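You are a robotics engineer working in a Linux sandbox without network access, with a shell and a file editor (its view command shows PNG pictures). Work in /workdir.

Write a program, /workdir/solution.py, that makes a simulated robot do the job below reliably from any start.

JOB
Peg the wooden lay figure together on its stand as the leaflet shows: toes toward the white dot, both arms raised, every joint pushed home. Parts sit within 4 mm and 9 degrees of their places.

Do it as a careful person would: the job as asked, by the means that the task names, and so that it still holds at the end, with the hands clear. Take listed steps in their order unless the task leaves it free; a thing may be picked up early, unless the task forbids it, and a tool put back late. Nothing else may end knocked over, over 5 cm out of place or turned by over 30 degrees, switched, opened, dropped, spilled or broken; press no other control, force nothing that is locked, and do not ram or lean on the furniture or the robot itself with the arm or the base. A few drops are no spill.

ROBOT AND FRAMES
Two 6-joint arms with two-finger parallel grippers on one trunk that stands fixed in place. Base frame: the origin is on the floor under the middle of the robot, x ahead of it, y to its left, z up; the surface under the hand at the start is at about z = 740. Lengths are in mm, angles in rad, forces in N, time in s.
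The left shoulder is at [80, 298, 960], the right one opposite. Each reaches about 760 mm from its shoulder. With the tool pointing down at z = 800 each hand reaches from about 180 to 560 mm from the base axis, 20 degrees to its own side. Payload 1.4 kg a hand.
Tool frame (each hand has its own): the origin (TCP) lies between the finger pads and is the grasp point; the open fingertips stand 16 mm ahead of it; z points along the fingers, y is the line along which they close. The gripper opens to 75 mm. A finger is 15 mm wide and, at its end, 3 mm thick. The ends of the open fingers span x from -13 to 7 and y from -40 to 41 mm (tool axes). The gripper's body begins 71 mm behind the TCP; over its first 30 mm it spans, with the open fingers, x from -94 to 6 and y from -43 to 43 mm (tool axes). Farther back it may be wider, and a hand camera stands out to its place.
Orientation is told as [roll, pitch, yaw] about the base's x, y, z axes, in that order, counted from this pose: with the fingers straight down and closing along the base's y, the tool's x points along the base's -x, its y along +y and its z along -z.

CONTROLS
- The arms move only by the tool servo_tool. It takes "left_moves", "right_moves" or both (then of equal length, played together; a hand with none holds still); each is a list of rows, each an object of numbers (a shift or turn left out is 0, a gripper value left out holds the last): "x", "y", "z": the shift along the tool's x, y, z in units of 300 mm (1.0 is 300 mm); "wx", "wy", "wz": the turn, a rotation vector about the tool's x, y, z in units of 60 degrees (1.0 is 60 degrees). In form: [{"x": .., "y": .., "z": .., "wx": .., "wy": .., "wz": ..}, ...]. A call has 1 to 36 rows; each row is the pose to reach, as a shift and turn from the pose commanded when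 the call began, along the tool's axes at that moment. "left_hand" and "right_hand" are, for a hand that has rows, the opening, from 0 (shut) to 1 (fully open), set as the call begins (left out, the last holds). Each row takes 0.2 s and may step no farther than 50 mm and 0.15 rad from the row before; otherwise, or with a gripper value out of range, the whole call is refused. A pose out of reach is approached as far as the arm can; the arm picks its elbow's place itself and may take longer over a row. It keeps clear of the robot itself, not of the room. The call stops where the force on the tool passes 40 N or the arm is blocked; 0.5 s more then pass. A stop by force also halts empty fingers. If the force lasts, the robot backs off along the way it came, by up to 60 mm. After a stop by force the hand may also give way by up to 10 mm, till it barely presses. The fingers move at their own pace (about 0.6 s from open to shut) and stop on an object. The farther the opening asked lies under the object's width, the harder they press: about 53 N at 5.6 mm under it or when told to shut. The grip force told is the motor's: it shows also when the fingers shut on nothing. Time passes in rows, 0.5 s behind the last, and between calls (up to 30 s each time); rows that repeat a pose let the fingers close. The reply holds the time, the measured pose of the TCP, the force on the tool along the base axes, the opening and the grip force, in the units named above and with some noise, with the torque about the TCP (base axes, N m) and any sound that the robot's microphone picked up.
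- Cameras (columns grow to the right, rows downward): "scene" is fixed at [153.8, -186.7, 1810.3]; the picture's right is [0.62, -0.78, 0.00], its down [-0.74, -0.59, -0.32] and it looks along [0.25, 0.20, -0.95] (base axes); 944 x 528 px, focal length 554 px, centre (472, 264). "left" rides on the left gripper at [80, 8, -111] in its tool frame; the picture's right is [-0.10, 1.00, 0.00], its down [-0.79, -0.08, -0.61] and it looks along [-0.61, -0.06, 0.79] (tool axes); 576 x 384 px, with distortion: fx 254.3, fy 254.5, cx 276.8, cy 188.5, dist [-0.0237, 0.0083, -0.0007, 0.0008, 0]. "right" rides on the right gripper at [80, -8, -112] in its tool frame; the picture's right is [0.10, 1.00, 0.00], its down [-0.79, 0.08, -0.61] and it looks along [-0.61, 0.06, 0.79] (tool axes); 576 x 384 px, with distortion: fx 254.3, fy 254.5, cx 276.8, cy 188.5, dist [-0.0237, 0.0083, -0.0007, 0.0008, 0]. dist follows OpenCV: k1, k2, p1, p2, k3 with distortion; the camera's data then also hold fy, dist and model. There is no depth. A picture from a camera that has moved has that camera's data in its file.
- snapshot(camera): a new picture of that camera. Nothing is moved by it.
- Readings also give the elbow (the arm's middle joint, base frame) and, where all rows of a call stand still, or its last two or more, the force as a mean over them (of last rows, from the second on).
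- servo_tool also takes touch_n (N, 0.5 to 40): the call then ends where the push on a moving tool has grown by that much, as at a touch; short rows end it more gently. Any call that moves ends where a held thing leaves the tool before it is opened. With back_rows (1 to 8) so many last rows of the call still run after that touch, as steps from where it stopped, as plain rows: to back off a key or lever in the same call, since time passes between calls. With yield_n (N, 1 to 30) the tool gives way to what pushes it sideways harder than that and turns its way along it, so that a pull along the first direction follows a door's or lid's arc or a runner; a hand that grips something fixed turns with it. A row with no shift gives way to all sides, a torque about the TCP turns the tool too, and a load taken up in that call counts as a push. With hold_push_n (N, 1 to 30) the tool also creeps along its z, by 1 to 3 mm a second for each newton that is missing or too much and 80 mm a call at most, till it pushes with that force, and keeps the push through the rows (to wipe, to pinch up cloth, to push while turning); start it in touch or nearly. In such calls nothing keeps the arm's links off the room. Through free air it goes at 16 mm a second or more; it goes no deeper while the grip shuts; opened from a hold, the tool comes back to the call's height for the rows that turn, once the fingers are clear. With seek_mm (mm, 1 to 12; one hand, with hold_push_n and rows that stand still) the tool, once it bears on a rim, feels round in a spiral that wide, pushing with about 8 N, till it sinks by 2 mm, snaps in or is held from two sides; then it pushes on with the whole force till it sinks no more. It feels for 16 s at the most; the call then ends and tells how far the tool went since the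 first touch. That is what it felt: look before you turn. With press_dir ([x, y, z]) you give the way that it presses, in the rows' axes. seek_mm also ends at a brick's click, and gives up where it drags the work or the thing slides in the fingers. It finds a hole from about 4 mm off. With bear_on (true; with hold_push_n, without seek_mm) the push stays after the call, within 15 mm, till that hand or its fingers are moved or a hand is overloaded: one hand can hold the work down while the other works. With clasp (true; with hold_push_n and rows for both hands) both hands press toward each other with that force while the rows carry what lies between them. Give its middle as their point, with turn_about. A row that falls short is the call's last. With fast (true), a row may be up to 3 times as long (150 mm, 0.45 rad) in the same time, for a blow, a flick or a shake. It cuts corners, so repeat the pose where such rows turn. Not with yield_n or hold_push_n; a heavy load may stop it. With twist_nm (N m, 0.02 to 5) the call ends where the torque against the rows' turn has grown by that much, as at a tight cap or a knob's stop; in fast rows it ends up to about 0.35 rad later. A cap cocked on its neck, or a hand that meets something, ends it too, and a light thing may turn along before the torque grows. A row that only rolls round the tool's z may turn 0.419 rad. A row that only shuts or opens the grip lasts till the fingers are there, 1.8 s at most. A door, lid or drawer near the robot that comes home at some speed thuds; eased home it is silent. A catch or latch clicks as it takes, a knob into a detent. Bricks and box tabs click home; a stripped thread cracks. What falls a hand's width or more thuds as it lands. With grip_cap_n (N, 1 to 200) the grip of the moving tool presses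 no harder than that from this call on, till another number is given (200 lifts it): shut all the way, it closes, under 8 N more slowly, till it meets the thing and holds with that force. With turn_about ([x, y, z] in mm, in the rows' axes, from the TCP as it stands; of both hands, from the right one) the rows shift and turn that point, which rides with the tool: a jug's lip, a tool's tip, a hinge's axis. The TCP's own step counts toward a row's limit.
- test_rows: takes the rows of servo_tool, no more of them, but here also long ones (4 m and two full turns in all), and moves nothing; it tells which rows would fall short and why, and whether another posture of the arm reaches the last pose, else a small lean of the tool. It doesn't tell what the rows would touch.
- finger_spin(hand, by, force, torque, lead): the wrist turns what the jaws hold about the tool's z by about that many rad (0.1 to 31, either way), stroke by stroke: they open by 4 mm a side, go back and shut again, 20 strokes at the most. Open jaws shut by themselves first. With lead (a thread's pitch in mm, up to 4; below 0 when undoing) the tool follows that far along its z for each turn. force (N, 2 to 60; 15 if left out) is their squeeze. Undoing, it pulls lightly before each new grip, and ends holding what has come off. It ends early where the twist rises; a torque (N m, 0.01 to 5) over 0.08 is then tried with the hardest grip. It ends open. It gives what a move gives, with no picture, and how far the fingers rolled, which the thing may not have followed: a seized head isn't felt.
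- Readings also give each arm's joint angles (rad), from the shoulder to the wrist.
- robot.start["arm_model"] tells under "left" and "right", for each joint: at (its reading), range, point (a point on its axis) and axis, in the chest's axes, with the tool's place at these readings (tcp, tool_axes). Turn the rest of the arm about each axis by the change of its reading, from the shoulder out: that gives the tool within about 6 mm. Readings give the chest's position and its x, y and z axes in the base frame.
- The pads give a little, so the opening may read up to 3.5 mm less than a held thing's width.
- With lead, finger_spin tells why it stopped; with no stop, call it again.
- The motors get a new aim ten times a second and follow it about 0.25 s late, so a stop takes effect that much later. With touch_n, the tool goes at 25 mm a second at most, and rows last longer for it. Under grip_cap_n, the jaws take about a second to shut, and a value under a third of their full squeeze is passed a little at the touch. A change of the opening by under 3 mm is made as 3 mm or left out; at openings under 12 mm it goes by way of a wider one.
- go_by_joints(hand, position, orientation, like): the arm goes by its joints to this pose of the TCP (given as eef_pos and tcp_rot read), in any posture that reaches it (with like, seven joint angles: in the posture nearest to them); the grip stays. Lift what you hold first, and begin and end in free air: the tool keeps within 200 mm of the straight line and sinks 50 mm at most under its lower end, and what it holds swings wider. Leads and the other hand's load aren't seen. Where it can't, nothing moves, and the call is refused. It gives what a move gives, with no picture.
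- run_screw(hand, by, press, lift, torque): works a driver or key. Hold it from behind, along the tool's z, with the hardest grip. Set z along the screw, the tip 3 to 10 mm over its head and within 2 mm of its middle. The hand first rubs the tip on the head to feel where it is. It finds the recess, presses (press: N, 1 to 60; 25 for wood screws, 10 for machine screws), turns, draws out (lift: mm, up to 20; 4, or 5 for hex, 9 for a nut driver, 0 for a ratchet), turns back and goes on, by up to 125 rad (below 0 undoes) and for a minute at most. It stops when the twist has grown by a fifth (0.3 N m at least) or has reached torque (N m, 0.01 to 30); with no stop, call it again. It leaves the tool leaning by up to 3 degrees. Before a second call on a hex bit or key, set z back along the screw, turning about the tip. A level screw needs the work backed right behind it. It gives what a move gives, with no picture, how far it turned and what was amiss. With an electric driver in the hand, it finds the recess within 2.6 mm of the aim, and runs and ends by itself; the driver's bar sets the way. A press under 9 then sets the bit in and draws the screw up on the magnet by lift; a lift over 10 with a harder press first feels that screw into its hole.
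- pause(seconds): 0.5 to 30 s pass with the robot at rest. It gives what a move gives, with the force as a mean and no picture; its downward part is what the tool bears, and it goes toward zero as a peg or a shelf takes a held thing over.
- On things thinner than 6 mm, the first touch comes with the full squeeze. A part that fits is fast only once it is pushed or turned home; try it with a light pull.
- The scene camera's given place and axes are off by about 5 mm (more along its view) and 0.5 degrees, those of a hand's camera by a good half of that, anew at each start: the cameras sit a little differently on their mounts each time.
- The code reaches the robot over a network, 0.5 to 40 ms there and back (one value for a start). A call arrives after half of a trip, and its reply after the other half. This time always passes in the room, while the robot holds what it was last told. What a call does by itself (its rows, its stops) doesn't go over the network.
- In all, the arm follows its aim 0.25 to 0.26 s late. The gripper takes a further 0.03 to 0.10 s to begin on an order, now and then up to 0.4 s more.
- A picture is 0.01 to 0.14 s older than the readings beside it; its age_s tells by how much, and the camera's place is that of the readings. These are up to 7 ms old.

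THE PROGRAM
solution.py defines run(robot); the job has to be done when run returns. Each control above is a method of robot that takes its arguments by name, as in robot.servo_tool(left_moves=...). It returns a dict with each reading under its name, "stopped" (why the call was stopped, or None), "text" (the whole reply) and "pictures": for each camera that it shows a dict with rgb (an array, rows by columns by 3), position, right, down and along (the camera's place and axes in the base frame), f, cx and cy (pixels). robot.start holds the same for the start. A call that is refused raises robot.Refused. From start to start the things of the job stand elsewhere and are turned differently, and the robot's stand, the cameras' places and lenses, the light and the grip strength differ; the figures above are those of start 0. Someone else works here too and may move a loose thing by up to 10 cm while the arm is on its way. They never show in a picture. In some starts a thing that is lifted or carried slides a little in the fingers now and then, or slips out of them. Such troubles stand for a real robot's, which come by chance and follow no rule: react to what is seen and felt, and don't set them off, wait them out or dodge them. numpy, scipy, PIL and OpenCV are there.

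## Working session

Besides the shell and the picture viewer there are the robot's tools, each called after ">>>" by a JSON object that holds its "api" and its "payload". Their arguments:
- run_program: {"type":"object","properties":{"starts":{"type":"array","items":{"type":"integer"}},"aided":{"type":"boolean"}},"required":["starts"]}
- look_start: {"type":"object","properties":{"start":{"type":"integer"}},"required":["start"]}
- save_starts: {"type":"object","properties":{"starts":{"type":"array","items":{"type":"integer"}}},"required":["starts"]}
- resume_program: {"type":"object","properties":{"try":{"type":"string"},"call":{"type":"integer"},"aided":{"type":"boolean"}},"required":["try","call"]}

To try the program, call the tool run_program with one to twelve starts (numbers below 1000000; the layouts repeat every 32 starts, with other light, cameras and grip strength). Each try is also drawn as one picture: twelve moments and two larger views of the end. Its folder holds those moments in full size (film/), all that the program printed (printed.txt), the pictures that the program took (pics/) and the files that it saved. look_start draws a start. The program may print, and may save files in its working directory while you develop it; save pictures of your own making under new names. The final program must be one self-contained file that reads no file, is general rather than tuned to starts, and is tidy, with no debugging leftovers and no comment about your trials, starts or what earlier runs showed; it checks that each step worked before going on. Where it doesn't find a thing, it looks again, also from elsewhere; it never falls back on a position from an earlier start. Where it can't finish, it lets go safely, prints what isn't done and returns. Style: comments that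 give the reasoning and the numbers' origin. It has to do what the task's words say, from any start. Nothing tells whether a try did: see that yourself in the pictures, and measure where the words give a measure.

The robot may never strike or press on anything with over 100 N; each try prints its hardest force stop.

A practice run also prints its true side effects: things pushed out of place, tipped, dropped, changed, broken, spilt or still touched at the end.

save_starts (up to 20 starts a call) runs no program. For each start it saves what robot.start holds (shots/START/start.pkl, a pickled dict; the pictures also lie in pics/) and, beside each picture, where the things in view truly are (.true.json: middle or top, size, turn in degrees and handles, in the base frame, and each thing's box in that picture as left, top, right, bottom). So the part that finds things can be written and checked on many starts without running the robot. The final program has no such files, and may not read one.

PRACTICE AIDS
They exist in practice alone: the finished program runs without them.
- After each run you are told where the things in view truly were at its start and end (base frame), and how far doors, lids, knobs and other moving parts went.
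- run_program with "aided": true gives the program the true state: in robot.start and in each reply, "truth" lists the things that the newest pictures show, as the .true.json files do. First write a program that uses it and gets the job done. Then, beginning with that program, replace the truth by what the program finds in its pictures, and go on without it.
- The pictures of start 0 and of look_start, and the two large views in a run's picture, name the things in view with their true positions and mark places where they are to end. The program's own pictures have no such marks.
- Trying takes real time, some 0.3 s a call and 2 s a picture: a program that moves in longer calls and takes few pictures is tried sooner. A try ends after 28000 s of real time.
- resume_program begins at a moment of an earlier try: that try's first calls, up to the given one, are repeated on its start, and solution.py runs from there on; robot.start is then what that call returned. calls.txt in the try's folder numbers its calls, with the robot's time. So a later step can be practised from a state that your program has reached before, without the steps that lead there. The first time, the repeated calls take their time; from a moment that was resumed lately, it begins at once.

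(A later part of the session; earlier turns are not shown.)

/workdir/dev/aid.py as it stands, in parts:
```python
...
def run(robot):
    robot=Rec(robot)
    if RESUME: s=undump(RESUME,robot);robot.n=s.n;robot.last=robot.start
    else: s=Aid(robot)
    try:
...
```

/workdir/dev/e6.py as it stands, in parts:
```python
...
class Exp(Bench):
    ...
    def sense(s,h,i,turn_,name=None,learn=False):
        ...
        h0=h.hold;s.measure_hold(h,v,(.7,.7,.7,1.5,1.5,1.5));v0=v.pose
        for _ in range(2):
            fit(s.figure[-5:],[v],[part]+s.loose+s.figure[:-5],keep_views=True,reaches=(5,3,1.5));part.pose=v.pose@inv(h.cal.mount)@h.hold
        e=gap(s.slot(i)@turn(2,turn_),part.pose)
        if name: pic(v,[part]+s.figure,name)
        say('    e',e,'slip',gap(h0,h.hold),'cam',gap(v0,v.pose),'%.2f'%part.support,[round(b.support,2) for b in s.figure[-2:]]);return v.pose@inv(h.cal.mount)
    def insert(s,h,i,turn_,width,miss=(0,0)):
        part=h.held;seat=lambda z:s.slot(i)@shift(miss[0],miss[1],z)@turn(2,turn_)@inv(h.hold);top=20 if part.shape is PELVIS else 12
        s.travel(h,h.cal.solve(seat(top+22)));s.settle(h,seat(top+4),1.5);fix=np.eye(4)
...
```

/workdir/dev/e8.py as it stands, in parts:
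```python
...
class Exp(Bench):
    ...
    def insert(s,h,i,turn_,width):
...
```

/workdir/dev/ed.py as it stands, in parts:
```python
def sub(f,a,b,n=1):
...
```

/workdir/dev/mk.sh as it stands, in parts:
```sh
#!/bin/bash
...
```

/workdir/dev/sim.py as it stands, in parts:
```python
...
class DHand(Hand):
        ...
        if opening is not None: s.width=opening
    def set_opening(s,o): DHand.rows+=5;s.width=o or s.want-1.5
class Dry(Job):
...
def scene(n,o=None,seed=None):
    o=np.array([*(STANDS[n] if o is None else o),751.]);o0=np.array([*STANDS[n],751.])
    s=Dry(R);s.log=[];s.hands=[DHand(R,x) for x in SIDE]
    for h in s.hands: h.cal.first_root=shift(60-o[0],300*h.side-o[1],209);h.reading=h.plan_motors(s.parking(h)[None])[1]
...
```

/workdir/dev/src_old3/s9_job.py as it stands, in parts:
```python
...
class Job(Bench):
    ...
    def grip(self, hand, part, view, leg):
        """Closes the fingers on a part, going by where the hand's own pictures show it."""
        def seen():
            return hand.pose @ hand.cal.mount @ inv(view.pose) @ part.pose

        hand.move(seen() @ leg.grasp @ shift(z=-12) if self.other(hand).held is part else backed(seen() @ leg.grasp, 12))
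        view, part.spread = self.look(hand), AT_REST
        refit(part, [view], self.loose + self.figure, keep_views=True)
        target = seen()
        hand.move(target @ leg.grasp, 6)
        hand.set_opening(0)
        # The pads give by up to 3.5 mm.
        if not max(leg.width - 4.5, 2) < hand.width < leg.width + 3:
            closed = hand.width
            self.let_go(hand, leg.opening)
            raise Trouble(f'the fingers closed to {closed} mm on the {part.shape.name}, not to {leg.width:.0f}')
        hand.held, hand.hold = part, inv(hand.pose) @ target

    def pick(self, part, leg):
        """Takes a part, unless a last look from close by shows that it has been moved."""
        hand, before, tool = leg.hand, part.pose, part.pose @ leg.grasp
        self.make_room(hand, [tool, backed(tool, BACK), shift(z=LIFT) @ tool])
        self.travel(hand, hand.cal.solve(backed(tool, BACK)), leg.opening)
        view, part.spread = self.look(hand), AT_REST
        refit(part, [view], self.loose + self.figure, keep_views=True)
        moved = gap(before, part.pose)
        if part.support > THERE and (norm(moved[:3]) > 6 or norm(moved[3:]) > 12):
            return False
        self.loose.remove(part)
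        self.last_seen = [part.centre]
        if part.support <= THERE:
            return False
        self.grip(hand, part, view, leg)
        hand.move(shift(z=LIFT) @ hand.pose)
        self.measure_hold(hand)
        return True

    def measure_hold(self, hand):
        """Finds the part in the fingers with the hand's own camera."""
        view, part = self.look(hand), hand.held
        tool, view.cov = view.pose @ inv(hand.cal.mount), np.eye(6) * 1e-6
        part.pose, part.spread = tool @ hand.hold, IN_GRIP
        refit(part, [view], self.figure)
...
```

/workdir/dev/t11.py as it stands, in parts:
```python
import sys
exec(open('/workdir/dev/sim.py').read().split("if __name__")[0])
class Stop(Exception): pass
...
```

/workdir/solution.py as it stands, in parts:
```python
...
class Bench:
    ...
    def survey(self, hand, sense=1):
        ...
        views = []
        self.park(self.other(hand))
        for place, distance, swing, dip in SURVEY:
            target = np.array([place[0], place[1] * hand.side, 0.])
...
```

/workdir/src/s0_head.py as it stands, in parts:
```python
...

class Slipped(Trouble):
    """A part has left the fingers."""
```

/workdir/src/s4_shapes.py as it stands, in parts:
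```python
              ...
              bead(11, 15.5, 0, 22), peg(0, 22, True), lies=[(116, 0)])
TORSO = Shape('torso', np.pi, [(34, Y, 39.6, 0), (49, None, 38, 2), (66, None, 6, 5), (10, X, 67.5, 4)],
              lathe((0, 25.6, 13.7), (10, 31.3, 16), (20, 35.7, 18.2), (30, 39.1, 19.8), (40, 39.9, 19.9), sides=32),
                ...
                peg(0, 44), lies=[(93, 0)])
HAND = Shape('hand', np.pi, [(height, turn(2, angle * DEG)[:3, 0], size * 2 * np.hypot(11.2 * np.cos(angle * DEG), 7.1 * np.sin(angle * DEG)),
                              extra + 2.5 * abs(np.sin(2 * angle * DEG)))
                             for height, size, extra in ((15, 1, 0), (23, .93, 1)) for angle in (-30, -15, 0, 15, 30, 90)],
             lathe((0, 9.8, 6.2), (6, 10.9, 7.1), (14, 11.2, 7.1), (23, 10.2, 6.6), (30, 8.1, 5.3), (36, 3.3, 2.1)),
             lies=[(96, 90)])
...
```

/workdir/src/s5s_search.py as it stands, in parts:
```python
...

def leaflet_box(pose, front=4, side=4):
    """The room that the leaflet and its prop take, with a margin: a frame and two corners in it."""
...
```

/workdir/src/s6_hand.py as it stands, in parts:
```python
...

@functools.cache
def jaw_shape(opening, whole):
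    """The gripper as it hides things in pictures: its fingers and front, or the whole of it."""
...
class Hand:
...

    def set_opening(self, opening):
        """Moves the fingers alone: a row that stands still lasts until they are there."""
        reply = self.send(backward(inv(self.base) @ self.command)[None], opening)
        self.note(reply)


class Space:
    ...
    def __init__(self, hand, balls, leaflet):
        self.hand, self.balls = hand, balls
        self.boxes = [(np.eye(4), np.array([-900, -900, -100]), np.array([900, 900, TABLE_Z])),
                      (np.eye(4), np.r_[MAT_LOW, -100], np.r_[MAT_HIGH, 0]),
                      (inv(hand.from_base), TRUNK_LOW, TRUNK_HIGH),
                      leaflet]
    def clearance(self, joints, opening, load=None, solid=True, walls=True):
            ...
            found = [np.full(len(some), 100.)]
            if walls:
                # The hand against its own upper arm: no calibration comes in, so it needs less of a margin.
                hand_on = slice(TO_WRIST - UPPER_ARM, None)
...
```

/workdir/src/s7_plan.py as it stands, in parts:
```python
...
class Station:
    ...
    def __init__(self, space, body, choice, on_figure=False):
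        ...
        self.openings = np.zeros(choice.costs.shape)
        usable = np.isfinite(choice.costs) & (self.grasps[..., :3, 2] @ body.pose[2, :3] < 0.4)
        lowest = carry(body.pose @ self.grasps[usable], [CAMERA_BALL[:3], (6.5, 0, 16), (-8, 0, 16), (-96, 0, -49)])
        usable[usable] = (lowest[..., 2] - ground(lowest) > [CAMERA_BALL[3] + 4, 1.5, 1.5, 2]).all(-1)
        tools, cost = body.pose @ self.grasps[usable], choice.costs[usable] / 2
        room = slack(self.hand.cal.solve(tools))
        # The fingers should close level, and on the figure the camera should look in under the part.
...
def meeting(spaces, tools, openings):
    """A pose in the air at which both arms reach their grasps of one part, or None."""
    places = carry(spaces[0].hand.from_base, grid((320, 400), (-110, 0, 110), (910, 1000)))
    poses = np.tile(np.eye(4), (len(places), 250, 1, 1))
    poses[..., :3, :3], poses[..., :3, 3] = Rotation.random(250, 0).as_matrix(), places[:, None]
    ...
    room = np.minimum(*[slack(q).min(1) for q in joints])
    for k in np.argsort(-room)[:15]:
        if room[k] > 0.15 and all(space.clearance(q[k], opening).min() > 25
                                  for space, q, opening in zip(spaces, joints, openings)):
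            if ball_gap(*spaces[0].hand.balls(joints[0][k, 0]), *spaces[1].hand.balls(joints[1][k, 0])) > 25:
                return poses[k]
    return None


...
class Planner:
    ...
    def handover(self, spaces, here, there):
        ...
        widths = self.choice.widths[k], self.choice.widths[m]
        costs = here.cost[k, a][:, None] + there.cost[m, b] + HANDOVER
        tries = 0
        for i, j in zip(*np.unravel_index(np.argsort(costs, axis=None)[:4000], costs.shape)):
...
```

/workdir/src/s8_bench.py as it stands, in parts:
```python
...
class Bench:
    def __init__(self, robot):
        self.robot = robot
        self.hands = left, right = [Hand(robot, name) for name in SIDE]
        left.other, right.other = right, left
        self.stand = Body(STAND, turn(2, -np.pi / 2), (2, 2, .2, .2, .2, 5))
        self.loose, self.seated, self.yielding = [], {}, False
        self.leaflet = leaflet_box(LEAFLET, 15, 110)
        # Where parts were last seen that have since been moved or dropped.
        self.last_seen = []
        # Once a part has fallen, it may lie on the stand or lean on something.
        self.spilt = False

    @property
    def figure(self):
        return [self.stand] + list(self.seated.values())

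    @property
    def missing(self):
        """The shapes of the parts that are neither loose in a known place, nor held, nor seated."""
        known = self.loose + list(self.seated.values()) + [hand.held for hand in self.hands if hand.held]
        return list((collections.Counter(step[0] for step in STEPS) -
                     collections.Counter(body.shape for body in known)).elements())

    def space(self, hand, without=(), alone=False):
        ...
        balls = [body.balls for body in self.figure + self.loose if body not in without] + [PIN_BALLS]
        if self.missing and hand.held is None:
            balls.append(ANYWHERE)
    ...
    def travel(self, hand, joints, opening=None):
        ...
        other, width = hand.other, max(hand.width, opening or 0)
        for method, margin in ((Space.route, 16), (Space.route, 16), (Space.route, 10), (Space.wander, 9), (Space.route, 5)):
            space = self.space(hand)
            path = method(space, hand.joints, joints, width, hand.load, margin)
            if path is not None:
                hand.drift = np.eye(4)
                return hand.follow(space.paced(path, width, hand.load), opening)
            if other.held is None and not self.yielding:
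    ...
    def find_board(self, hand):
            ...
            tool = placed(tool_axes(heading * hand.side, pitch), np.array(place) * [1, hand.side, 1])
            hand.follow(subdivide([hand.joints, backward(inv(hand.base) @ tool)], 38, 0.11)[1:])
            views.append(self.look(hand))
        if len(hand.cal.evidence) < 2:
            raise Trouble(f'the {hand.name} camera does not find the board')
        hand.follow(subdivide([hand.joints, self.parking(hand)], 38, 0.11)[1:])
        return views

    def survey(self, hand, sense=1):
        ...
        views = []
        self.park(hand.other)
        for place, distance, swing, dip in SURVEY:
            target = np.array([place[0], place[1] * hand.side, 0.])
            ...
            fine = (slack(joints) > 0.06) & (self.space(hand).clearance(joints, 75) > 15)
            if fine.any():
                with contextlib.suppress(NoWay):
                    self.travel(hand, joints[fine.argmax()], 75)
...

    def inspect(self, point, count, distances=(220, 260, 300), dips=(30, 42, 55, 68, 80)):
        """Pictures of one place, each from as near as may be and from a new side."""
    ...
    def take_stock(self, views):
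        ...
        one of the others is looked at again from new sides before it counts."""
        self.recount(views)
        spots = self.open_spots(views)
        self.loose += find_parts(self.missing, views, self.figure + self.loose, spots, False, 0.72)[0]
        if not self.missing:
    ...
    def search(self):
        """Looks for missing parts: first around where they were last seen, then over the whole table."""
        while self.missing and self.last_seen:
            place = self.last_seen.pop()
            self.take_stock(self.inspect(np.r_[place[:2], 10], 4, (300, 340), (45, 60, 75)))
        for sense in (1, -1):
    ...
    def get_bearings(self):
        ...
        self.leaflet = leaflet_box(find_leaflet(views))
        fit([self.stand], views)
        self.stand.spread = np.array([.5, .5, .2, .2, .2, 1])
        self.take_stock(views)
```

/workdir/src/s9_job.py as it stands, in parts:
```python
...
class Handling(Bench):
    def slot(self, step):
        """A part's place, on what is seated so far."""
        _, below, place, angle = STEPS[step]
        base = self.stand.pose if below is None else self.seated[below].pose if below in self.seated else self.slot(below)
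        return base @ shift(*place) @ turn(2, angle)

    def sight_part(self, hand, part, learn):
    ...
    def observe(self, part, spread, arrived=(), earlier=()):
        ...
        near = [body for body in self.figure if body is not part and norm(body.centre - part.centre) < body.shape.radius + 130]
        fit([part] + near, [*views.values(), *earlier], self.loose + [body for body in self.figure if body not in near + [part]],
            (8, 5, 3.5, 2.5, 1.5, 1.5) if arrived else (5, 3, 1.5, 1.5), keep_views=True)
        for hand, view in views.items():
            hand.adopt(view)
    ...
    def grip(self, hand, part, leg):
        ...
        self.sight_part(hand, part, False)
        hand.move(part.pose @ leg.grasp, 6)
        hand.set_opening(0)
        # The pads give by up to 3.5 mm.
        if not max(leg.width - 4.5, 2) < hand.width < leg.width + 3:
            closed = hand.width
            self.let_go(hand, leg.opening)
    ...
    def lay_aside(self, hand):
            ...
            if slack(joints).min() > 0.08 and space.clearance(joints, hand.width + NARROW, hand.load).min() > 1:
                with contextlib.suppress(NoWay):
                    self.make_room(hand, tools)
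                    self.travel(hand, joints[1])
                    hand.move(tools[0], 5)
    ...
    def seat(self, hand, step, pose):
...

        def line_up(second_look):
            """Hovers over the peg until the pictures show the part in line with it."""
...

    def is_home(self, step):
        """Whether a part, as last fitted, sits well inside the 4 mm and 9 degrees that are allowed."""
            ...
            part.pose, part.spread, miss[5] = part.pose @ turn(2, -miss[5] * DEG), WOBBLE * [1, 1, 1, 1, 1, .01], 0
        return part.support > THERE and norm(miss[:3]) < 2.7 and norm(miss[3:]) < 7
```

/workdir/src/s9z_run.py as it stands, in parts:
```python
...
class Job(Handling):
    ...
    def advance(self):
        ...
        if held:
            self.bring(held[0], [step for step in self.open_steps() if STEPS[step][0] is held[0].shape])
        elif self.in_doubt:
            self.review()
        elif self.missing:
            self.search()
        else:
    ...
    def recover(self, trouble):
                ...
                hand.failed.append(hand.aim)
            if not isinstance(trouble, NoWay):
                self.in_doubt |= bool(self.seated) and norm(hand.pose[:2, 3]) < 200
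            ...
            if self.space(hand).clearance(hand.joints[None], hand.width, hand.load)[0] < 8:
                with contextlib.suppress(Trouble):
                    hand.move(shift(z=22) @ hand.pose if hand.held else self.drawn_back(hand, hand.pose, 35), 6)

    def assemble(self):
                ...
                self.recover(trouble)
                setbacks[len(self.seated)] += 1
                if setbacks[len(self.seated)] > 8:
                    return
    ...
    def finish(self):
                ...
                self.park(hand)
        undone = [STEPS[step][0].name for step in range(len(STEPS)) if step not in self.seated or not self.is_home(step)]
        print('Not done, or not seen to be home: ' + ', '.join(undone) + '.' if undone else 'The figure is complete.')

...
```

```bash
cd /workdir; cat > /tmp/e2.py <<'E'
import sys;sys.path.insert(0,'dev')
from ed import sub
# grips
sub('s4',"[(34, Y, 39.6, 0), (49, None, 38, 2), (66, None, 6, 5), (10, X, 67.5, 4)]","[(34, Y, 39.6, 0), (66, None, 6, 3), (14, X, 69, 4)]")
sub('s4','''HAND = Shape('hand', np.pi, [(height, turn(2, angle * DEG)[:3, 0], size * 2 * np.hypot(11.2 * np.cos(angle * DEG), 7.1 * np.sin(angle * DEG)),
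                              extra + 2.5 * abs(np.sin(2 * angle * DEG)))
                             for height, size, extra in ((15, 1, 0), (23, .93, 1)) for angle in (-30, -15, 0, 15, 30, 90)],
''','''HAND = Shape('hand', np.pi, [(height, turn(2, angle * DEG)[:3, 0], size * width, extra + cost)
                             for height, size, extra in ((15, 1, 0), (23, .93, 1))
                             for angle, width, cost in ((0, 22.4, 0), (90, 14.2, 0), (15, 22, 1.3), (-15, 22, 1.3))],
''')
sub('s7','''@functools.cache
def grasps(shape):''','''def on_taper(shape, width):
    """Whether a grip is the one across the torso's tapering hips. A hard squeeze would shoot the torso
    out of it, so it only serves to shift one that lies too far off for any other."""
    return (shape is TORSO) & (width > 60)


@functools.cache
def grasps(shape):''')
sub('s7','''        usable = np.isfinite(choice.costs) & (self.grasps[..., :3, 2] @ body.pose[2, :3] < 0.4)
''','''        usable = np.isfinite(choice.costs) & (self.grasps[..., :3, 2] @ body.pose[2, :3] < 0.4)
        usable[on_taper(body.shape, self.widths)] &= body.tilt > 1.2
        # The waist ball's outline tells too little of its turn; fingers on its square peg set that right.
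        blind = (body.shape is WAIST) & on_figure & (self.widths > 10)
''')
sub('s7','''        tools, cost = body.pose @ self.grasps[usable], choice.costs[usable] / 2
''','''        tools, cost = body.pose @ self.grasps[usable], (choice.costs / 2 + 20 * blind[:, None])[usable]
''')
sub('s7','''        costs = here.cost[k, a][:, None] + there.cost[m, b] + HANDOVER
''','''        costs = (here.cost[k, a] + 50 * on_taper(shape, widths[0]))[:, None] + there.cost[m, b] + HANDOVER
''')
sub('s7','''    """A pose in the air at which both arms reach their grasps of one part, or None."""
    places = carry(spaces[0].hand.from_base, grid((320, 400), (-110, 0, 110), (910, 1000)))
''','''    """A pose in the air at which both arms reach their grasps of one part, or None. Low over the mat
    is best, where a part that falls is least likely to be lost."""
    places = grid((-250, -180, -120), spaces[0].hand.from_base[1, 3] + np.array([-110, 0, 110]), (140, 230))
''')
sub('s7','''    for k in np.argsort(-room)[:15]:
        if room[k] > 0.15 and all(space.clearance(q[k], opening).min() > 25
                                  for space, q, opening in zip(spaces, joints, openings)):
            if ball_gap(*spaces[0].hand.balls(joints[0][k, 0]), *spaces[1].hand.balls(joints[1][k, 0])) > 25:
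                return poses[k]
    return None
''','''    order = np.argsort(off_mat(poses[:, :3, 3]) + poses[:, 2, 3] / 3 - 300 * np.minimum(room, 0.35))
    order = order[room[order] > 0.15][:60]
    for space, q, opening in zip(spaces, joints, openings):
        order = order[space.clearance(q[order].reshape(-1, 6), opening).reshape(-1, 2).min(1) > 25]
    order = order[ball_gap(*spaces[0].hand.balls(joints[0][order, 0]), *spaces[1].hand.balls(joints[1][order, 0])) > 25]
    return poses[order[0]] if len(order) else None
''')
# fence
sub('s6','''        self.hand, self.balls = hand, balls
''','''        self.hand, self.balls = hand, balls
        # Whether the fingers have to stay over the mat as well.
        self.fenced = False
''')
sub('s6','''            if walls:
                # The hand''','''            if self.fenced:
                found.append(-off_mat(tools[:, :3, 3]) / 2)
            if walls:
                # The hand''')
sub('s8','''        for method, margin in ((Space.route, 16), (Space.route, 16), (Space.route, 10), (Space.wander, 9), (Space.route, 5)):
            space = self.space(hand)
            path = method(space, hand.joints, joints, width, hand.load, margin)
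            if path is not None:
                hand.drift = np.eye(4)
''','''        ways = (Space.route, 16), (Space.route, 16), (Space.route, 10), (Space.wander, 9), (Space.route, 5)
        for k, (method, margin) in enumerate(ways[:1] * bool(hand.held) + ways):
            # If it can be done, a part is carried over the mat all the way, so that it can't fall to the floor.
            space = self.space(hand)
            space.fenced = k == 0 and bool(hand.held)
            path = method(space, hand.joints, joints, width, hand.load, margin)
            if path is not None:
                hand.drift, space.fenced = np.eye(4), False
''')
# gripping force
sub('s6','''    def set_opening(self, opening):
        """Moves the fingers alone: a row that stands still lasts until they are there."""
        reply = self.send(backward(inv(self.base) @ self.command)[None], opening)
        self.note(reply)
''','''    def set_opening(self, opening, squeeze=200):
        """Moves the fingers alone: a row that stands still lasts until they are there. A squeeze (N)
        of 200 is as hard as they can."""
        self.note(self.send(backward(inv(self.base) @ self.command)[None], opening, grip_cap_n=squeeze))
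''')
sub('s9','''        hand.move(part.pose @ leg.grasp, 6)
        hand.set_opening(0)
        # The pads give by up to 3.5 mm.
        if not max(leg.width - 4.5, 2) < hand.width < leg.width + 3:
''','''        for _ in range(2):
            if norm(gap(hand.pose, part.pose @ leg.grasp)[:3]) > 1.5:
                hand.move(part.pose @ leg.grasp, 6)
        hand.set_opening(0, 7 if on_taper(part.shape, leg.width) else 200)
        # The pads give by up to 3.5 mm. A peg that reads its full 6 mm is square, and caught by its corners.
        if not max(leg.width - 4.5, 2) < hand.width < leg.width + 3.5 * (leg.width > 6):
''')
# dot
sub('s5s','''def leaflet_box(''','''def find_dot(views):
    """The direction from the rod to the white dot, which lies 46 mm out on the stand's dark top."""
    ways = np.arange(180) * 2 * DEG
    ring = np.c_[46 * np.cos(ways), 46 * np.sin(ways), np.full(180, 20)][None]
    near = [view for view in views if view.shows(20 * UP, -50)]
    light = np.median([sample(view.smooth, view.project(ring))[0].min(1) for view in near] or [0 * ways], 0)
    if light.max() < 1.8 * np.median(light) + 1:
        return None
    return np.angle(np.exp(1j * ways)[light > (light.max() + np.median(light)) / 2].sum())


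def leaflet_box(''')
sub('s8','''        fit([self.stand], views)
        self.stand.spread = np.array([.5, .5, .2, .2, .2, 1])
''','''        dot = find_dot(views)
        if dot is None:
            dot = find_dot(self.inspect(20 * UP, 4, (280, 320), (45, 60)))
        if dot is None:
            raise Trouble('the white dot does not show')
        self.stand.pose = turn(2, dot + np.pi / 2)
        fit([self.stand], views)
        self.stand.spread = np.array([.5, .5, .2, .2, .2, 1])
        self.plumb = placed(turn(2, gap(np.eye(4), self.stand.pose)[5] * DEG), self.stand.pose[:3, 3] * [1, 1, 0])
''')
sub('s8','''        self.loose, self.seated, self.yielding = [], {}, False
''','''        # The stand's pose as first found, without the tilt that noise gives it.
        self.plumb = self.stand.pose
        self.loose, self.seated, self.yielding = [], {}, False
''')
sub('s8','''        self.spilt = False

''','''        self.spilt = False
        # How many parts the last search has failed to find; the work goes on till one of them is due.
        self.unfound = 0

''')
sub('s8',"        if self.missing and hand.held is None:","        if len(self.missing) > self.unfound and hand.held is None:")
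sub('s8','''        while self.missing and self.last_seen:
''','''        self.unfound = 0
        while self.missing and self.last_seen:
''')
sub('s8','''        self.last_seen = []
        if self.missing:
            raise Trouble('not to be found''','''        self.last_seen, self.unfound = [], len(self.missing)
        if self.missing:
            raise NotFound('not to be found''')
sub('s0','''class Slipped(Trouble):''','''class NotFound(Trouble):
    """A part shows nowhere on the table."""


class Slipped(Trouble):''')
sub('s8','''        self.recount(views)
        spots = self.open_spots(views)
''','''        if len(views) < 2:
            return
        self.recount(views)
        spots = self.open_spots(views)
''')
sub('s8','''            if fine.any():
                with contextlib.suppress(NoWay):''','''            if fine.any():
                with contextlib.suppress(Trouble):''')
sub('s8','''                with contextlib.suppress(NoWay):
                    self.make_room(hand, [tool])''','''                with contextlib.suppress(Trouble):
                    self.make_room(hand, [tool])''')
sub('s8','''            hand.follow(subdivide([hand.joints, backward(inv(hand.base) @ tool)], 38, 0.11)[1:])
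            views''','''            with contextlib.suppress(Trouble):
                hand.follow(subdivide([hand.joints, backward(inv(hand.base) @ tool)], 38, 0.11)[1:])
            views''')
sub('s8','''        hand.follow(subdivide([hand.joints, self.parking(hand)], 38, 0.11)[1:])
''','''        with contextlib.suppress(Trouble):
            hand.follow(subdivide([hand.joints, self.parking(hand)], 38, 0.11)[1:])
''')
sub('s8','''        self.park(self.other(hand))
''' if False else '''        self.park(hand.other)
''','''        with contextlib.suppress(Trouble):
            self.park(hand.other)
''')
sub('s8','''                with contextlib.suppress(NoWay):
                    self.park(other)
                self.yielding = False''','''                with contextlib.suppress(Trouble):
                    self.park(other)
                self.yielding = False''')
# home and slot
sub('s9','''    def slot(self, step):
        """A part's place, on what is seated so far."""
        _, below, place, angle = STEPS[step]
        base = self.stand.pose if below is None else self.seated[below].pose if below in self.seated else self.slot(below)
        return base @ shift(*place) @ turn(2, angle)
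''','''    def __init__(self, robot):
        super().__init__(robot)
        # How often each step's part has been let go on the figure.
        self.tries = collections.Counter()

    def base(self, step):
        """What a step's part goes on; None if that isn't seated yet."""
        return self.stand if STEPS[step][1] is None else self.seated.get(STEPS[step][1])

    def home(self, step):
        """A part's place in a figure without twist. What the torso bears goes by where that stands."""
        _, below, place, angle = STEPS[step]
        base = self.plumb if below is None else self.home(below)
        if below in self.seated and STEPS[below][0] is TORSO:
            base = placed(base, self.seated[below].pose[:3, 3])
        return base @ shift(*place) @ turn(2, angle)

    def slot(self, step):
        """The same on the peg as it stands, which the play of the joints below lets stray by some mm."""
        base = self.base(step)
        return placed(self.home(step), carry(base.pose, STEPS[step][2])) if base else self.home(step)
''')
sub('s9','''        fit([part] + near, [*views.values(), *earlier], self.loose + [body for body in self.figure if body not in near + [part]],
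            (8, 5, 3.5, 2.5, 1.5, 1.5) if arrived else (5, 3, 1.5, 1.5), keep_views=True)
''','''        pictures, rest = [*views.values(), *earlier], self.loose + [body for body in self.figure if body not in near + [part]]
        fit([part] + near, pictures, rest, (8, 5, 3.5, 2.5, 1.5, 1.5) if arrived else (5, 3, 1.5, 1.5), keep_views=True)
        if holder and part.support < 0.6:
            # It may have slid in the fingers.
            part.spread = 1.5 * IN_GRIP
            refit(part, pictures, near + rest)
''')
s=open('src/s9_job.py').read()
a=s.index('        def line_up(second_look):');b=s.index('    def is_home(')
s=s[:a]+'''        def seen():
            """A part that misses its peg tips the figure, and then the fit loses one of the two."""
            return part.support > THERE and self.base(step).support > 0.9 * THERE

        def line_up(second_look):
            """Hovers over the peg, and tells whether the pictures have come to show the part in line with it."""
            for k in range(5):
                hand.creep(shift(*short) @ tool(top + 5), way)
                views = self.observe(part, NUDGED)
                # One camera alone can't tell how far the peg is; then it looks from two places.
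                if not seen() or k == 0 and (second_look or self.telling(views[hand], part, joint) < 8):
                    with contextlib.suppress(NoWay):
                        self.travel(watcher, self.post(hand, tools, joint, views[watcher].pose[:3, 3]), 75)
                        self.observe(part, ARRIVED, [watcher], [views[watcher]])
                if not seen() and k > 1:
                    raise Trouble(f'the {part.shape.name} and its peg do not both show')
                miss, leeway = error(), 1 + 0.2 * max(k - 2, 0)
                if seen() and norm(miss[:2] - short @ self.plumb[:3, :2] * np.cos(STEPS[step][3])) < leeway and \\
                        norm(miss[3:5]) < 1.5 * leeway and (abs(miss[5]) < 2.5 * leeway or part.shape.period < np.pi):
                    return True
            return False

        def thread(slot):
            """Goes 5 mm down the peg, and tells whether the part has come along."""
            resting, lean = [body.pose for body in self.figure], short
            for _ in range(3 if rigid else 1):
                hand.slide(shift(*lean) @ tool(top - 5, slot))
                self.observe(part, NUDGED)
                miss = error()
                if miss[2] < top - 2.7:
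                    break
                off = slot[:3, :2] @ miss[:2]
                lean = lean - off * min(1.3, 3 / norm(off))
            for body, rest in zip(self.figure, resting):
                body.pose = rest
            return seen() and miss[2] < top - 2.7

        def push_home(slot):
            """Goes all the way down, and tells whether the part is there. The square pegs' play adds up
            to 6 mm at the hands, so each part of an arm also swings that arm into line."""
            goal = slot
            for k in range(4):
                hand.slide(tool(0, goal))
                self.observe(part, NUDGED)
                if part.shape in (ARM, FOREARM, HAND):
                    goal = placed(slot, np.r_[self.home(step)[:2, 3], slot[2, 3]])
                down, stray = seen() and error()[2] < 2.5, gap(goal, part.pose @ inv(twist))
                if not seen() or down and norm(stray[:2]) < 1.3 and (abs(stray[5]) < 1.5 or part.shape.period < np.pi):
                    break
            return down

        # Legs and arms come in from the outside, away from the rod and the head.
        aside = shift(*10 * unit(joint[:2]) * (10 < norm(joint[:2]) < 50))
        tools = np.array([tool(top + 5), tool(0), aside @ tool(top + 14), backed(tool(0), BACK)])
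        hand.aim = tools[1]
        post = self.post(hand, tools, joint, (tools[0] @ hand.cal.mount)[:3, 3])
        self.make_room(hand, tools)
        self.travel(hand, hand.cal.solve(tools[2]))
        self.travel(watcher, post, 75)
        self.observe(part, ARRIVED, self.hands)
        way = np.where(SIDEWAYS, np.where(hand.reading[6:] < 0, -1, 1), np.sign(np.subtract(*hand.cal.solve(tools[1::-1]))))
        # A part that is held up slips outward, and it jams on the near side of the chamfer. So it aims short.
        rigid = STEPS[step][1] is None
        short = np.r_[-(0.9 if rigid else 0.5) * hand.skid(joint), 0]
        short *= min(1, 0.8 / norm(short))
        for attempt in range(6):
            if line_up(attempt in (2, 4)):
                slot = self.slot(step)
                if thread(slot) and push_home(slot):
                    break
                hand.slide(tool(top + 7, slot), 4)
        else:
            raise Trouble(f'the {part.shape.name} does not find its peg')
        part.pose, self.seated[step] = self.slot(step), part
        self.tries[step] += 1
        self.let_go(hand)
        self.observe(part, (1, 1, 2, 1.5, 1.5, 3))
        if not self.is_home(step):
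            raise Trouble(f'the {part.shape.name} does not show in its place')

'''+s[b:]
s=s.replace("norm(miss[:2] - short @ self.plumb[:3, :2] * np.cos(STEPS[step][3]))","norm(miss[:2] - short @ self.home(step)[:3, :2])")
open('src/s9_job.py','w').write(s)
sub('s9','''        return part.support > THERE and norm(miss[:3]) < 2.7 and norm(miss[3:]) < 7
''','''        # A hand also tells whether its arm is swung out of line. Setting that right again and again gains nothing.
        swung = part.shape is HAND and norm(gap(self.home(step), part.pose)[:2]) > 2.1 + 0.5 * self.tries[step]
        return part.support > THERE and norm(miss[:3]) < 2.7 and norm(miss[3:]) < 7 and not swung
''')
sub('s9z','''            self.bring(held[0], [step for step in self.open_steps() if STEPS[step][0] is held[0].shape])
''','''            self.bring(held[0], [step for step in self.open_steps() if STEPS[step][0] is held[0].shape and not self.in_doubt])
''')
sub('s9z','''        elif self.missing:
            self.search()''','''        elif len(self.missing) > self.unfound or all(part.shape is not STEPS[self.open_steps()[0]][0] for part in self.loose):
            self.search()''')
sub('s9z','''                setbacks[len(self.seated)] += 1
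''','''                setbacks[len(self.seated)] += 3 if isinstance(trouble, NotFound) else 1
''')
sub('s9z','''            if not isinstance(trouble, NoWay):''','''            if not isinstance(trouble, (NoWay, NotFound)):''')
sub('s9z','''        undone = [STEPS[step][0].name for step in range(len(STEPS)) if step not in self.seated or not self.is_home(step)]
''','''        # A part that the newest pictures hardly show was checked when it was seated.
        undone = [shape.name for step, (shape, *_) in enumerate(STEPS)
                  if step not in self.seated or self.seated[step].points > 50 and not self.is_home(step)]
''')
sub('dev/sim.py',"def set_opening(s,o):","def set_opening(s,o,f=0):")
sub('dev/sim.py',"s.hands=[DHand(R,x) for x in SIDE]","s.hands=l,r=[DHand(R,x) for x in SIDE];l.other,r.other=r,l")
E
python3 /tmp/e2.py && (python3 dev/sim.py 0 1 2 3 4 5 6 7 > /tmp/s1.txt 2>&1 & python3 dev/sim.py 8 9 10 11 12 13 14 15 > /tmp/s2.txt 2>&1; wait); cut -c1-330 /tmp/s1.txt /tmp/s2.txt
```

```text
0 [508.  80.] n 17 cpu 46 robot 542 MB 347 footL60p footL60p shinR60 shinL53 thigL53 thigR53 pelvR53 waisL60p torsL75p neckL45 headR60 armL53(2nd) armR53(2nd) foreL53 foreL53 handL45 handL60
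1 [610.  80.] n 17 cpu 103 robot 573 MB 347 footL53p footL45(down) footR60p shinL60 shinR60 thigL60 thigR60 pelvL45 waisL60p torsL68p neckL53 headL60 armL60p armL23(over) armR83 foreL53 foreR60 handL53 handR53(down)(tip) handR98
2 [560.  80.] n 8 cpu 36 robot 258 MB 347 footL53p footL0(down) footR60p shinL60 shinR60 thigR60 thigL45 pelvL45 waisL53p 
   !!no grasp gets the torso to its place

3 [560.  80.] n 17 cpu 31 robot 507 MB 368 footL53p footR60p shinL60 shinR53 thigL45 thigR60 pelvL53p waisL53p torsL68p neckL53 headL53 armR53p armL53p foreL45 foreR60 handL53 handR60
4 [460.  80.] n 17 cpu 39 robot 556 MB 368 footL53p footR53p shinR60 shinL53 thigR45 thigL60 pelvL53 waisR60p torsL45 neckL45 headL53 armR53(2nd) armL45(2nd) foreL45 foreL53 handR53 handL110
5 [410. -70.] n 17 cpu 57 robot 603 MB 380 footR53p footL53p shinR60 shinL53 thigL60 thigR45 pelvR-7(down) pelvR45 waisR53p torsL105p neckL45 headR45 armR53(2nd) armR38 foreR45 foreL53 handL45 handR0(down) handR45
6 [410.  80.] n 17 cpu 66 robot 651 MB 380 footL53p footR0(down) footR53p shinR53 shinL60 thigR45 thigL105(down) thigL83 pelvR-15(down) pelvR45 waisR53p torsL45 neckL45 headL53 armR45(2nd) armL53(2nd) foreL45 foreR53 handL38 handR60
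7 [500. -20.] n 17 cpu 53 robot 595 MB 380 footR53p footR0(down) footL60p shinL53 shinR53 thigL45 thigR60 pelvL53 waisR53p torsL60 neckL53 headR53 armR53(2nd) armL0(down) armL53(2nd) foreL53 foreR53 handL53 handL-7(down) handR53
8 [560.  80.] n 17 cpu 48 robot 569 MB 343 footL0(down) footL60p footR0(down) footR60p shinR60 shinL53 thigR60 thigL60 pelvL30 waisL60p torsL68p neckL53 headL53 armL53p armL53p foreL45 foreL60 handL53 handL60
9 [460.  30.] n 17 cpu 50 robot 568 MB 353 footR53p footL53p shinL53 shinR53 thigL45 thigR53 pelvR-30(down) pelvR53 waisR53p torsL45 neckL45 headR45 armL45(2nd) armR53(2nd) foreL53 foreL53 handR45 handL53
10 [ 560. -120.] n 17 cpu 40 robot 574 MB 353 footR60p footL15(down) footL60p shinR60 shinL60 thigR53 thigL53 pelvR-7(down) pelvR53 waisR38p torsL68p neckR53p headR53 armR53p armL53p foreR53 foreR60 handR53 handL-30(down) handR60
11 [560. -20.] n 17 cpu 28 robot 534 MB 353 footR60p footL4(down) footL60p shinL60 shinR60 thigL60 thigR53 pelvR45 waisR53p torsL68p neckR53 headR53 armL53p armR53p foreR53 foreL60 handR53 handL53
12 [510.  80.] n 17 cpu 36 robot 573 MB 353 footL53p(2nd) footR0(down) footR60p shinR60 shinL53 thigL53 thigR53 pelvL53 waisL60p torsL68p neckL45 headL45 armL53(2nd) armR60p foreL53 foreL53 handL53 handL53
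13 [510.  20.] n 17 cpu 69 robot 593 MB 373 footR60p footL53p shinL53 shinR53 thigR53 thigL45 pelvL45 waisR45p torsL53p neckL53 headL53 armR53(2nd) armL38(down) armL53(2nd) foreL45 foreR53 handL53 handL45(down) handR53
14 [560. -20.] n 17 cpu 42 robot 549 MB 373 footL60p(2nd) footR60p shinL60 shinR60 thigR45 thigL135(down) thigL83 pelvR53 waisR53p torsL75p neckR53 headR53 armR53p armL53p foreR53 foreL53 handR53 handL45(down) handL53
15 [510.  80.] n 17 cpu 63 robot 568 MB 373 footR60p footL53p shinL60 shinR60 thigL45 thigR60 pelvR53 waisL53p torsL68p neckL45 headL53 armR53(2nd) armL38p(down) armL53(2nd) foreL53 foreR60 handL53 handL45
```

```bash
cd /workdir; cat > /tmp/t.py <<'E'
exec(open('/workdir/dev/t11.py').read())
s=upto(2);part=[b for b in s.keep if b.shape is TORSO][0];s.loose=s.keep
print(part.pose.round(2),part.tilt/DEG)
G=grasps(TORSO);k=np.nonzero(G.widths>60)[0];print(len(k),[(round(np.degrees(np.arctan2(-G.tools[i,0,2,0],-G.tools[i,0,2,2]))),np.isfinite(G.costs[i]).sum()) for i in k])
p=s.planner(part,[8]);st=p.station(p.spaces[0],part);print(np.isfinite(st.cost).sum(),len(p.choice.widths))
for i in k:
  for a in range(24):
    if np.isfinite(G.costs[i,a]):
        T=part.pose@G.tools[i,a]
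        if T[2,2]<0 and T[0,2]>0: print(desc(T),'slack %.2f'%slack(s.hands[0].cal.solve(T)),G.costs[i,a].round(1),st.cost[i,a])
E
python3 /tmp/t.py 2>&1 | cut -c1-400 | tail -30
```

```text
Setback: no grasp gets the torso to its place.
2 footL53p footL0(down) footR60p shinL60 shinR60 thigR60 thigL45 pelvL45 waisL53p no grasp gets the torso to its place
[[ -0.13   0.11   0.99 117.35]
 [ -0.99   0.07  -0.14 336.05]
 [ -0.08  -0.99   0.1    4.51]
 [  0.     0.     0.     1.  ]] 84.41563015696225
4 [(-60, np.int64(2)), (-52, np.int64(1)), (142, np.int64(1)), (150, np.int64(2))]
0 97
at [121. 335.  13.] z [ 0.91 -0.09 -0.41] y [0.13 0.99 0.08] slack 0.52 8.4 inf
```

```bash
cd /workdir; head -3 runs/020_start2/out.txt | cut -c1-100; cat > /tmp/t.py <<'E'
exec(open('/workdir/dev/t11.py').read())
s=upto(2);part=[b for b in s.keep if b.shape is TORSO][0];s.loose=s.keep
for z,w in ((14,71),(12,70),(10,70),(15,72)):
  TORSO.grips[2]=(z,X,w,4);grasps.cache_clear()
  G=grasps(TORSO);k=np.nonzero(G.widths>60)[0];print(z,w,len(k))
  p=s.planner(part,[8]);st=p.station(p.spaces[0],part);st.best(20)
  for i in k:
   for a in range(24):
    if np.isfinite(G.costs[i,a]):
        T=part.pose@G.tools[i,a]
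        if T[2,2]<0 and T[0,2]>0.3:
            tips=carry(G.tools[i,a],[(6.5,0,16),(-8,0,16)]);own=part.balls
            print('  ',desc(T)[:44],'slack %.2f'%slack(s.hands[0].cal.solve(T)),G.costs[i,a].round(1),st.cost[i,a].round(1),'tips',tips[:,1:].round(1).tolist(),'self %.1f'%(jaw_distance(carry(inv(T),own[:,:3]),75)-own[:,3]).min(),'room %.1f'%p.spaces[0].clearance(s.hands[0].cal.solve(T)[None],75,solid=False)[0])
E
python3 /tmp/t.py 2>&1 | cut -c1-200 | tail -50
```

```text
pitch 42.5
   sight [ 0.2 -0.1  0.3 -0.7  1.4  0.9] drift [ 0.1  0.   0.   0.   0.  -0. ] 0.71 100
   sight [-0.1  0.3  0.1  0.2  0.4  0.2] drift [ 0. -0. -0. -0.  0. -0.] 0.64 109
Setback: no grasp gets the torso to its place.
2 footL53p footL0(down) footR60p shinL60 shinR60 thigR60 thigL45 pelvL45 waisL53p no grasp gets the torso to its place
14 71 5
   at [122. 335.  14.] z [ 0.85 -0.07 -0.53] y  slack 0.46 7.3 inf tips [[6.0, 14.4], [-5.5, 23.3]] self 1.7 room -14.9
   at [121. 335.  13.] z [ 0.91 -0.09 -0.41] y  slack 0.52 6.5 inf tips [[5.9, 15.2], [-6.7, 22.5]] self 2.5 room -35.0
12 70 7
   at [121. 335.  15.] z [ 0.77 -0.05 -0.63] y  slack 0.38 7.8 4.9 tips [[6.0, 11.6], [-4.2, 21.9]] self 1.9 room 5.0
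   at [120. 335.  14.] z [ 0.85 -0.07 -0.53] y  slack 0.47 6.7 inf tips [[6.0, 12.4], [-5.5, 21.3]] self 2.9 room -15.1
   at [119. 335.  12.] z [ 0.91 -0.09 -0.41] y  slack 0.53 6.5 inf tips [[5.9, 13.2], [-6.7, 20.5]] self 3.8 room -35.2
10 70 16
   at [121. 335.  12.] z [ 0.68 -0.03 -0.73] y  slack 0.27 6.2 4.8 tips [[9.5, 9.1], [0.7, 20.6]] self 1.3 room 3.7
   at [120. 335.  11.] z [ 0.77 -0.05 -0.63] y  slack 0.39 6.2 inf tips [[9.5, 10.4], [-0.7, 20.6]] self 1.7 room 1.4
   at [120. 335.  10.] z [ 0.85 -0.07 -0.53] y  slack 0.47 6.2 inf tips [[9.4, 11.6], [-2.1, 20.4]] self 2.2 room -18.5
   at [119. 335.   9.] z [ 0.91 -0.09 -0.41] y  slack 0.52 5.3 inf tips [[9.1, 12.8], [-3.4, 20.1]] self 2.9 room -36.2
   at [122. 334.  16.] z [ 0.59 -0.01 -0.81] y  slack 0.08 8.1 5.7 tips [[5.7, 8.1], [-1.5, 20.7]] self 1.5 room 7.4
   at [120. 335.  16.] z [ 0.68 -0.03 -0.73] y  slack 0.28 7.6 4.2 tips [[5.9, 8.9], [-2.9, 20.4]] self 2.2 room 7.3
   at [119. 335.  15.] z [ 0.77 -0.05 -0.63] y  slack 0.39 6.5 4.3 tips [[6.0, 9.6], [-4.2, 19.9]] self 3.1 room 4.8
   at [118. 335.  13.] z [ 0.85 -0.07 -0.53] y  slack 0.47 6.5 inf tips [[6.0, 10.4], [-5.5, 19.3]] self 4.1 room -15.3
   at [117. 335.  12.] z [ 0.91 -0.09 -0.41] y  slack 0.53 6.5 inf tips [[5.9, 11.2], [-6.7, 18.5]] self 5.0 room -35.4
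15 72 7
   at [124. 334.  15.] z [ 0.77 -0.05 -0.63] y  slack 0.37 8.0 inf tips [[6.0, 14.6], [-4.2, 24.9]] self 0.5 room 5.3
   at [123. 335.  14.] z [ 0.85 -0.07 -0.53] y  slack 0.46 6.8 inf tips [[6.0, 15.4], [-5.5, 24.3]] self 1.2 room -14.8
   at [122. 335.  13.] z [ 0.91 -0.09 -0.41] y  slack 0.52 6.5 inf tips [[5.9, 16.2], [-6.7, 23.5]] self 1.9 room -34.9
```

```bash
cd /workdir; python3 - <<'E'
import sys;sys.path.insert(0,'dev')
from ed import sub
sub('s4',"(14, X, 69, 4)","(10, X, 70, 4)")
sub('dev/aid.py',"robot.last=robot.start\n","robot.last=robot.start;l,r=s.hands;l.other,r.other=r,l;[s.__dict__.setdefault(k,v) for k,v in dict(plumb=turn(2,-np.pi/2),unfound=0,tries=collections.Counter()).items()]\n")
E
python3 dev/sim.py 2 | cut -c1-400; echo "RESUME='/workdir/runs/019_start2/call0352.pkl'" > dev/cfg.py; dev/mk.sh rec state tiles aid cfg; cat dev/sum.py | cut -c1-200
```

```text
2 [560.  80.] n 17 cpu 59 robot 587 MB 335 footL53p footL0(down) footR60p shinL60 shinR60 thigR60 thigL45 pelvL45 waisL53p torsL128(down) torsL90p neckL45 headL53 armL45p armL38(over) armR83 foreL60 foreL53 handL53 handL105
import ok
import sys,re,glob
# one line per pick/seat; with -q only what is unusual
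quiet='-q' in sys.argv
for run in [r for a in sys.argv[1:] if a!='-q' for r in sorted(glob.glob('/workdir/runs/%s'%(a if '_' in a else a+'_*')))]:
    print('==',run.split('/')[-1]);line='';tries=0
    def out():
        global line,tries
        if line and (not quiet or tries>1 or 'not taken' in line or 'hand over' in line): print(line)
        line='';tries=0
    for l in open(run+'/out.txt'):
        l=re.sub(r'\s+',' ',l).replace('[ ','[').replace(' ]',']').replace('. ',' ').replace('.]',']').strip()
        if l.startswith('PICK'):
            out();m=re.match(r'PICK (\w+).* (left|right) .*pitch (-?\d+) w (\d+).*call (\d+)',l);line='%s %s%s p%s w%s'%(m[5],m[1][:5],m[2][0].upper(),m[3],m[4])
        elif l.startswith('width'): line+=' '+l.replace('width ','=').replace('hold ','')
        elif l.startswith('SEAT'): line+=' S%s:'%l.split()[1];first=True
        elif l.startswith('e '):
            v=[float(x) for x in re.match(r'e \[(.*?)\]',l)[1].split()]
            if first: first=False;tries=1;continue
            line+=(' 2nd' if '2nd' in l else '')+(' %.1f,%.1f,%.0f'%tuple(v[:3]) if 'F' in l else ' | %.1f,%.1f,%.1f'%tuple(v[:3]));tries+=.15
            tries=tries if line.count(',')>12 else 1
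        elif l.startswith(('put down','hand over','not taken')): line+=' '+l[:(9 if l[0]!='n' else 60)]
        elif l.startswith(('TROUBLE','END','STOCK','Trace','AUDIT','LAY','FORCED')) or 'Error' in l:
            tries+=2*l.startswith('TROUBLE');out();print(l[:260])
    out()
```

>>> {"api": "resume_program", "payload": {"try": "019_start2", "call": 352, "aided": true}}

```text
start 2: the program ran to its end; ended at 1066 s after 383 calls; force stops 0; side effects: none; picture: runs/021_start2/film.png
truly, at the start (base frame, mm): figure foot middle [567.0, 299.0, 767.0], turned 173.0 degrees; figure foot middle [558.0, -162.0, 767.0], turned -21.0 degrees; figure shin middle [529.0, 416.0, 788.0], turned 13.0 degrees; figure shin middle [380.0, -52.0, 788.0], turned -83.0 degrees; figure thigh middle [671.0, 367.0, 779.0], turned -156.0 degrees; figure thigh middle [503.0, -291.0, 790.0], turned 129.0 degrees; figure pelvis middle [340.0, -114.0, 775.0], turned -24.0 degrees; figure waist ball middle [678.0, 88.0, 757.0], turned 91.0 degrees; figure torso middle [710.0, 411.0, 759.0], turned 84.0 degrees; figure neck middle [685.0, 260.0, 754.0], turned -147.0 degrees; figure head middle [463.0, 34.0, 773.0], turned -176.0 degrees; figure arm middle [695.0, 200.0, 755.0], turned 135.0 degrees; figure arm middle [496.0, -103.0, 766.0], turned 10.0 degrees; figure forearm middle [483.0, 192.0, 779.0], turned -48.0 degrees; figure forearm middle [392.0, -205.0, 779.0], turned -97.0 degrees; figure hand middle [452.0, 482.0, 746.0], turned 1.0 degrees
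truly, at the end (base frame, mm): figure foot middle [544.0, 61.0, 787.0], turned -90.0 degrees; figure foot middle [544.0, 99.0, 787.0], turned -90.0 degrees; figure shin middle [558.0, 99.0, 829.0], turned 1.0 degrees; figure shin middle [558.0, 61.0, 829.0], turned 31.0 degrees; figure thigh middle [558.0, 99.0, 893.0], turned 101.0 degrees; figure thigh middle [558.0, 60.0, 893.0], turned 151.0 degrees; figure pelvis middle [558.0, 80.0, 944.0], turned 89.0 degrees; figure waist ball middle [558.0, 80.0, 973.0], turned 92.0 degrees; figure torso middle [744.0, 414.0, 759.0], turned 120.0 degrees; figure neck middle [685.0, 260.0, 754.0], turned -147.0 degrees; figure head middle [463.0, 34.0, 773.0], turned -176.0 degrees; figure arm middle [695.0, 200.0, 755.0], turned 135.0 degrees; figure arm middle [496.0, -103.0, 766.0], turned 10.0 degrees; figure forearm middle [483.0, 192.0, 779.0], turned -49.0 degrees; figure forearm middle [392.0, -205.0, 779.0], turned -97.0 degrees; figure hand middle [452.0, 482.0, 746.0], turned 1.0 degrees
Setback: the fingers closed to 60.2 mm on the torso, not to 70.
Setback: the fingers closed to 0.0 mm on the torso, not to 70.
Setback: the left arm does not reach.
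Setback: the left arm does not reach.
Setback: the left arm does not reach.
Setback: the left arm does not reach.
Setback: no grasp gets the torso to its place.
Setback: no grasp gets the torso to its place.
Setback: no grasp gets the torso to its place.
Not done, or not seen to be home: torso, neck, head, arm, arm, forearm, forearm, hand, hand.
```

```bash
cd /workdir; head -32 runs/021_start2/out.txt | cut -c1-170; ls runs/021_start2/*.jpg | head -3; sed -n '/^36[0-9]/p' runs/021_start2/calls.txt | cut -c1-200 | head -5
```

```text
PICK torso left [151. 331.   8.] pitch 135 w 70/75 cost 6.7 call 352 t 492
   sight [ 0.2  0.1 -0.1 -0.4  1.4  1.4] drift [-0.  0. -0. -0. -0. -0.] 0.71 106
   sight [ 1.1  0.  -0.  -0.2 -2.8  1.9] drift [ 0.   0.2 -0.1 -0.  -0.  -0. ] 0.67 118
   truth tors(152 331 8 y84 t85)
TROUBLE the fingers closed to 60.2 mm on the torso, not to 70 call 361 t 506 [ 97. 333.  66.] [-12. -98. 247.]
AUDIT call 375 t 532 unseated [] loose 8
   truth head(-95 -46 22 y-176 t0) foot(-14 -19 36 y-90 t0) foot(-14 19 36 y-90 t0) shin(0 19 78 y1 t0) shin(0 -19 78 y31 t0) thig(0 19 142 y101 t0) thig(0 -20 142 y151 t
STOCK 2 views; wanted ['torso'] lost [] found 1 tors(159 336 t86 s0.61) call 385 t 545
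   truth tors(162 338 8 y94 t85)
PICK torso left [159. 337.  10.] pitch 135 w 70/75 cost 10.4 call 385 t 545
   sight [-0.8  0.3 -0.5 -2.4  0.  -2.1] drift [-0.1 -0.1 -0.   0.  -0.   0. ] 0.73 103
   sight [-1.4  0.3 -0.7 -0.4  0.1 -0.2] drift [-0.2 -0.4  0.   0.  -0.   0. ] 0.74 112
   truth tors(162 338 8 y94 t85)
TROUBLE the fingers closed to 0.0 mm on the torso, not to 70 call 393 t 559 [103. 337.  65.] [ -25. -128.  138.]
AUDIT call 407 t 585 unseated [] loose 8
   truth head(-95 -46 22 y-176 t0) foot(-14 -19 36 y-90 t0) foot(-14 19 36 y-90 t0) shin(0 19 78 y1 t0) shin(0 -19 78 y31 t0) thig(0 19 142 y101 t0) thig(0 -20 142 y151 t
STOCK 0 views; wanted ['torso'] lost [] found 0 call 407 t 585
   truth tors(186 334 8 y120 t85)
STOCK 18 views; wanted ['torso'] lost [] found 1 tors(187 334 t86 s0.86) call 451 t 650
   truth tors(186 334 8 y120 t85)
PICK torso left [187. 335.   7.] pitch 135 w 70/75 cost 9.0 call 451 t 650
   sight [-0.2 -0.5  0.5 -1.  -2.2  1.8] drift [ 0.1 -0.   0.   0.   0.   0. ] 0.80 102
   sight [ 0.6  0.3 -0.3  0.7 -2.2  0.4] drift [-0.   0.1  0.  -0.   0.  -0. ] 0.76 118
   truth tors(186 334 8 y120 t85)
TROUBLE the left arm does not reach call 455 t 654 [157. 315.  27.] [-135. -257.  150.]
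STOCK 0 views; wanted ['torso'] lost [] found 0 call 456 t 656
   truth tors(186 334 8 y120 t85)
STOCK 18 views; wanted ['torso'] lost [] found 1 tors(186 334 t86 s0.86) call 500 t 720
   truth tors(186 334 8 y120 t85)
PICK torso left [186. 334.   7.] pitch 135 w 70/75 cost 15.9 call 500 t 720
   sight [ 0.5 -0.5  0.5 -1.8 -1.9  1.6] drift [ 0.1  0.1  0.1 -0.   0.   0. ] 0.79 102
TROUBLE the left arm does not reach call 502 t 723 [137. 305.  63.] [-134. -257.  149.]
runs/021_start2/p0361.jpg
runs/021_start2/p0393.jpg
runs/021_start2/p0455.jpg
360 504.1 s servo_tool
361 505.9 s servo_tool
362 507.9 s servo_tool
363 509.0 s servo_tool
364 509.0 s snapshot
```

```bash
cd /workdir; python3 - <<'E'
import sys;sys.path.insert(0,'dev')
from ed import sub
sub('s9','''        for _ in range(2):
            if norm(gap(hand.pose, part.pose @ leg.grasp)[:3]) > 1.5:
                hand.move(part.pose @ leg.grasp, 6)
        hand.set_opening(0, 7 if on_taper(part.shape, leg.width) else 200)
''','''        # On the torso's taper the open fingers wedge on by 8 mm more, to where it slopes by under 20 degrees.
        wedge = on_taper(part.shape, leg.width)
        tool = part.pose @ shift(z=8 * wedge) @ leg.grasp
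        for _ in range(2):
            if norm(gap(hand.pose, tool)[:3]) > 1.5:
                hand.move(tool, 3 if wedge else 6)
        hand.set_opening(0, 6 if wedge else 200)
''')
sub('s8',"4, (300, 340), (45, 60, 75))","4, (300, 340, 400), (32, 45, 60, 75))")
sub('s8',"def inspect(self, point, count, distances=(220, 260, 300), dips","def inspect(self, point, count, distances=(220, 260, 300, 360), dips")
E
dev/mk.sh rec state tiles aid cfg
```

```text
import ok
```

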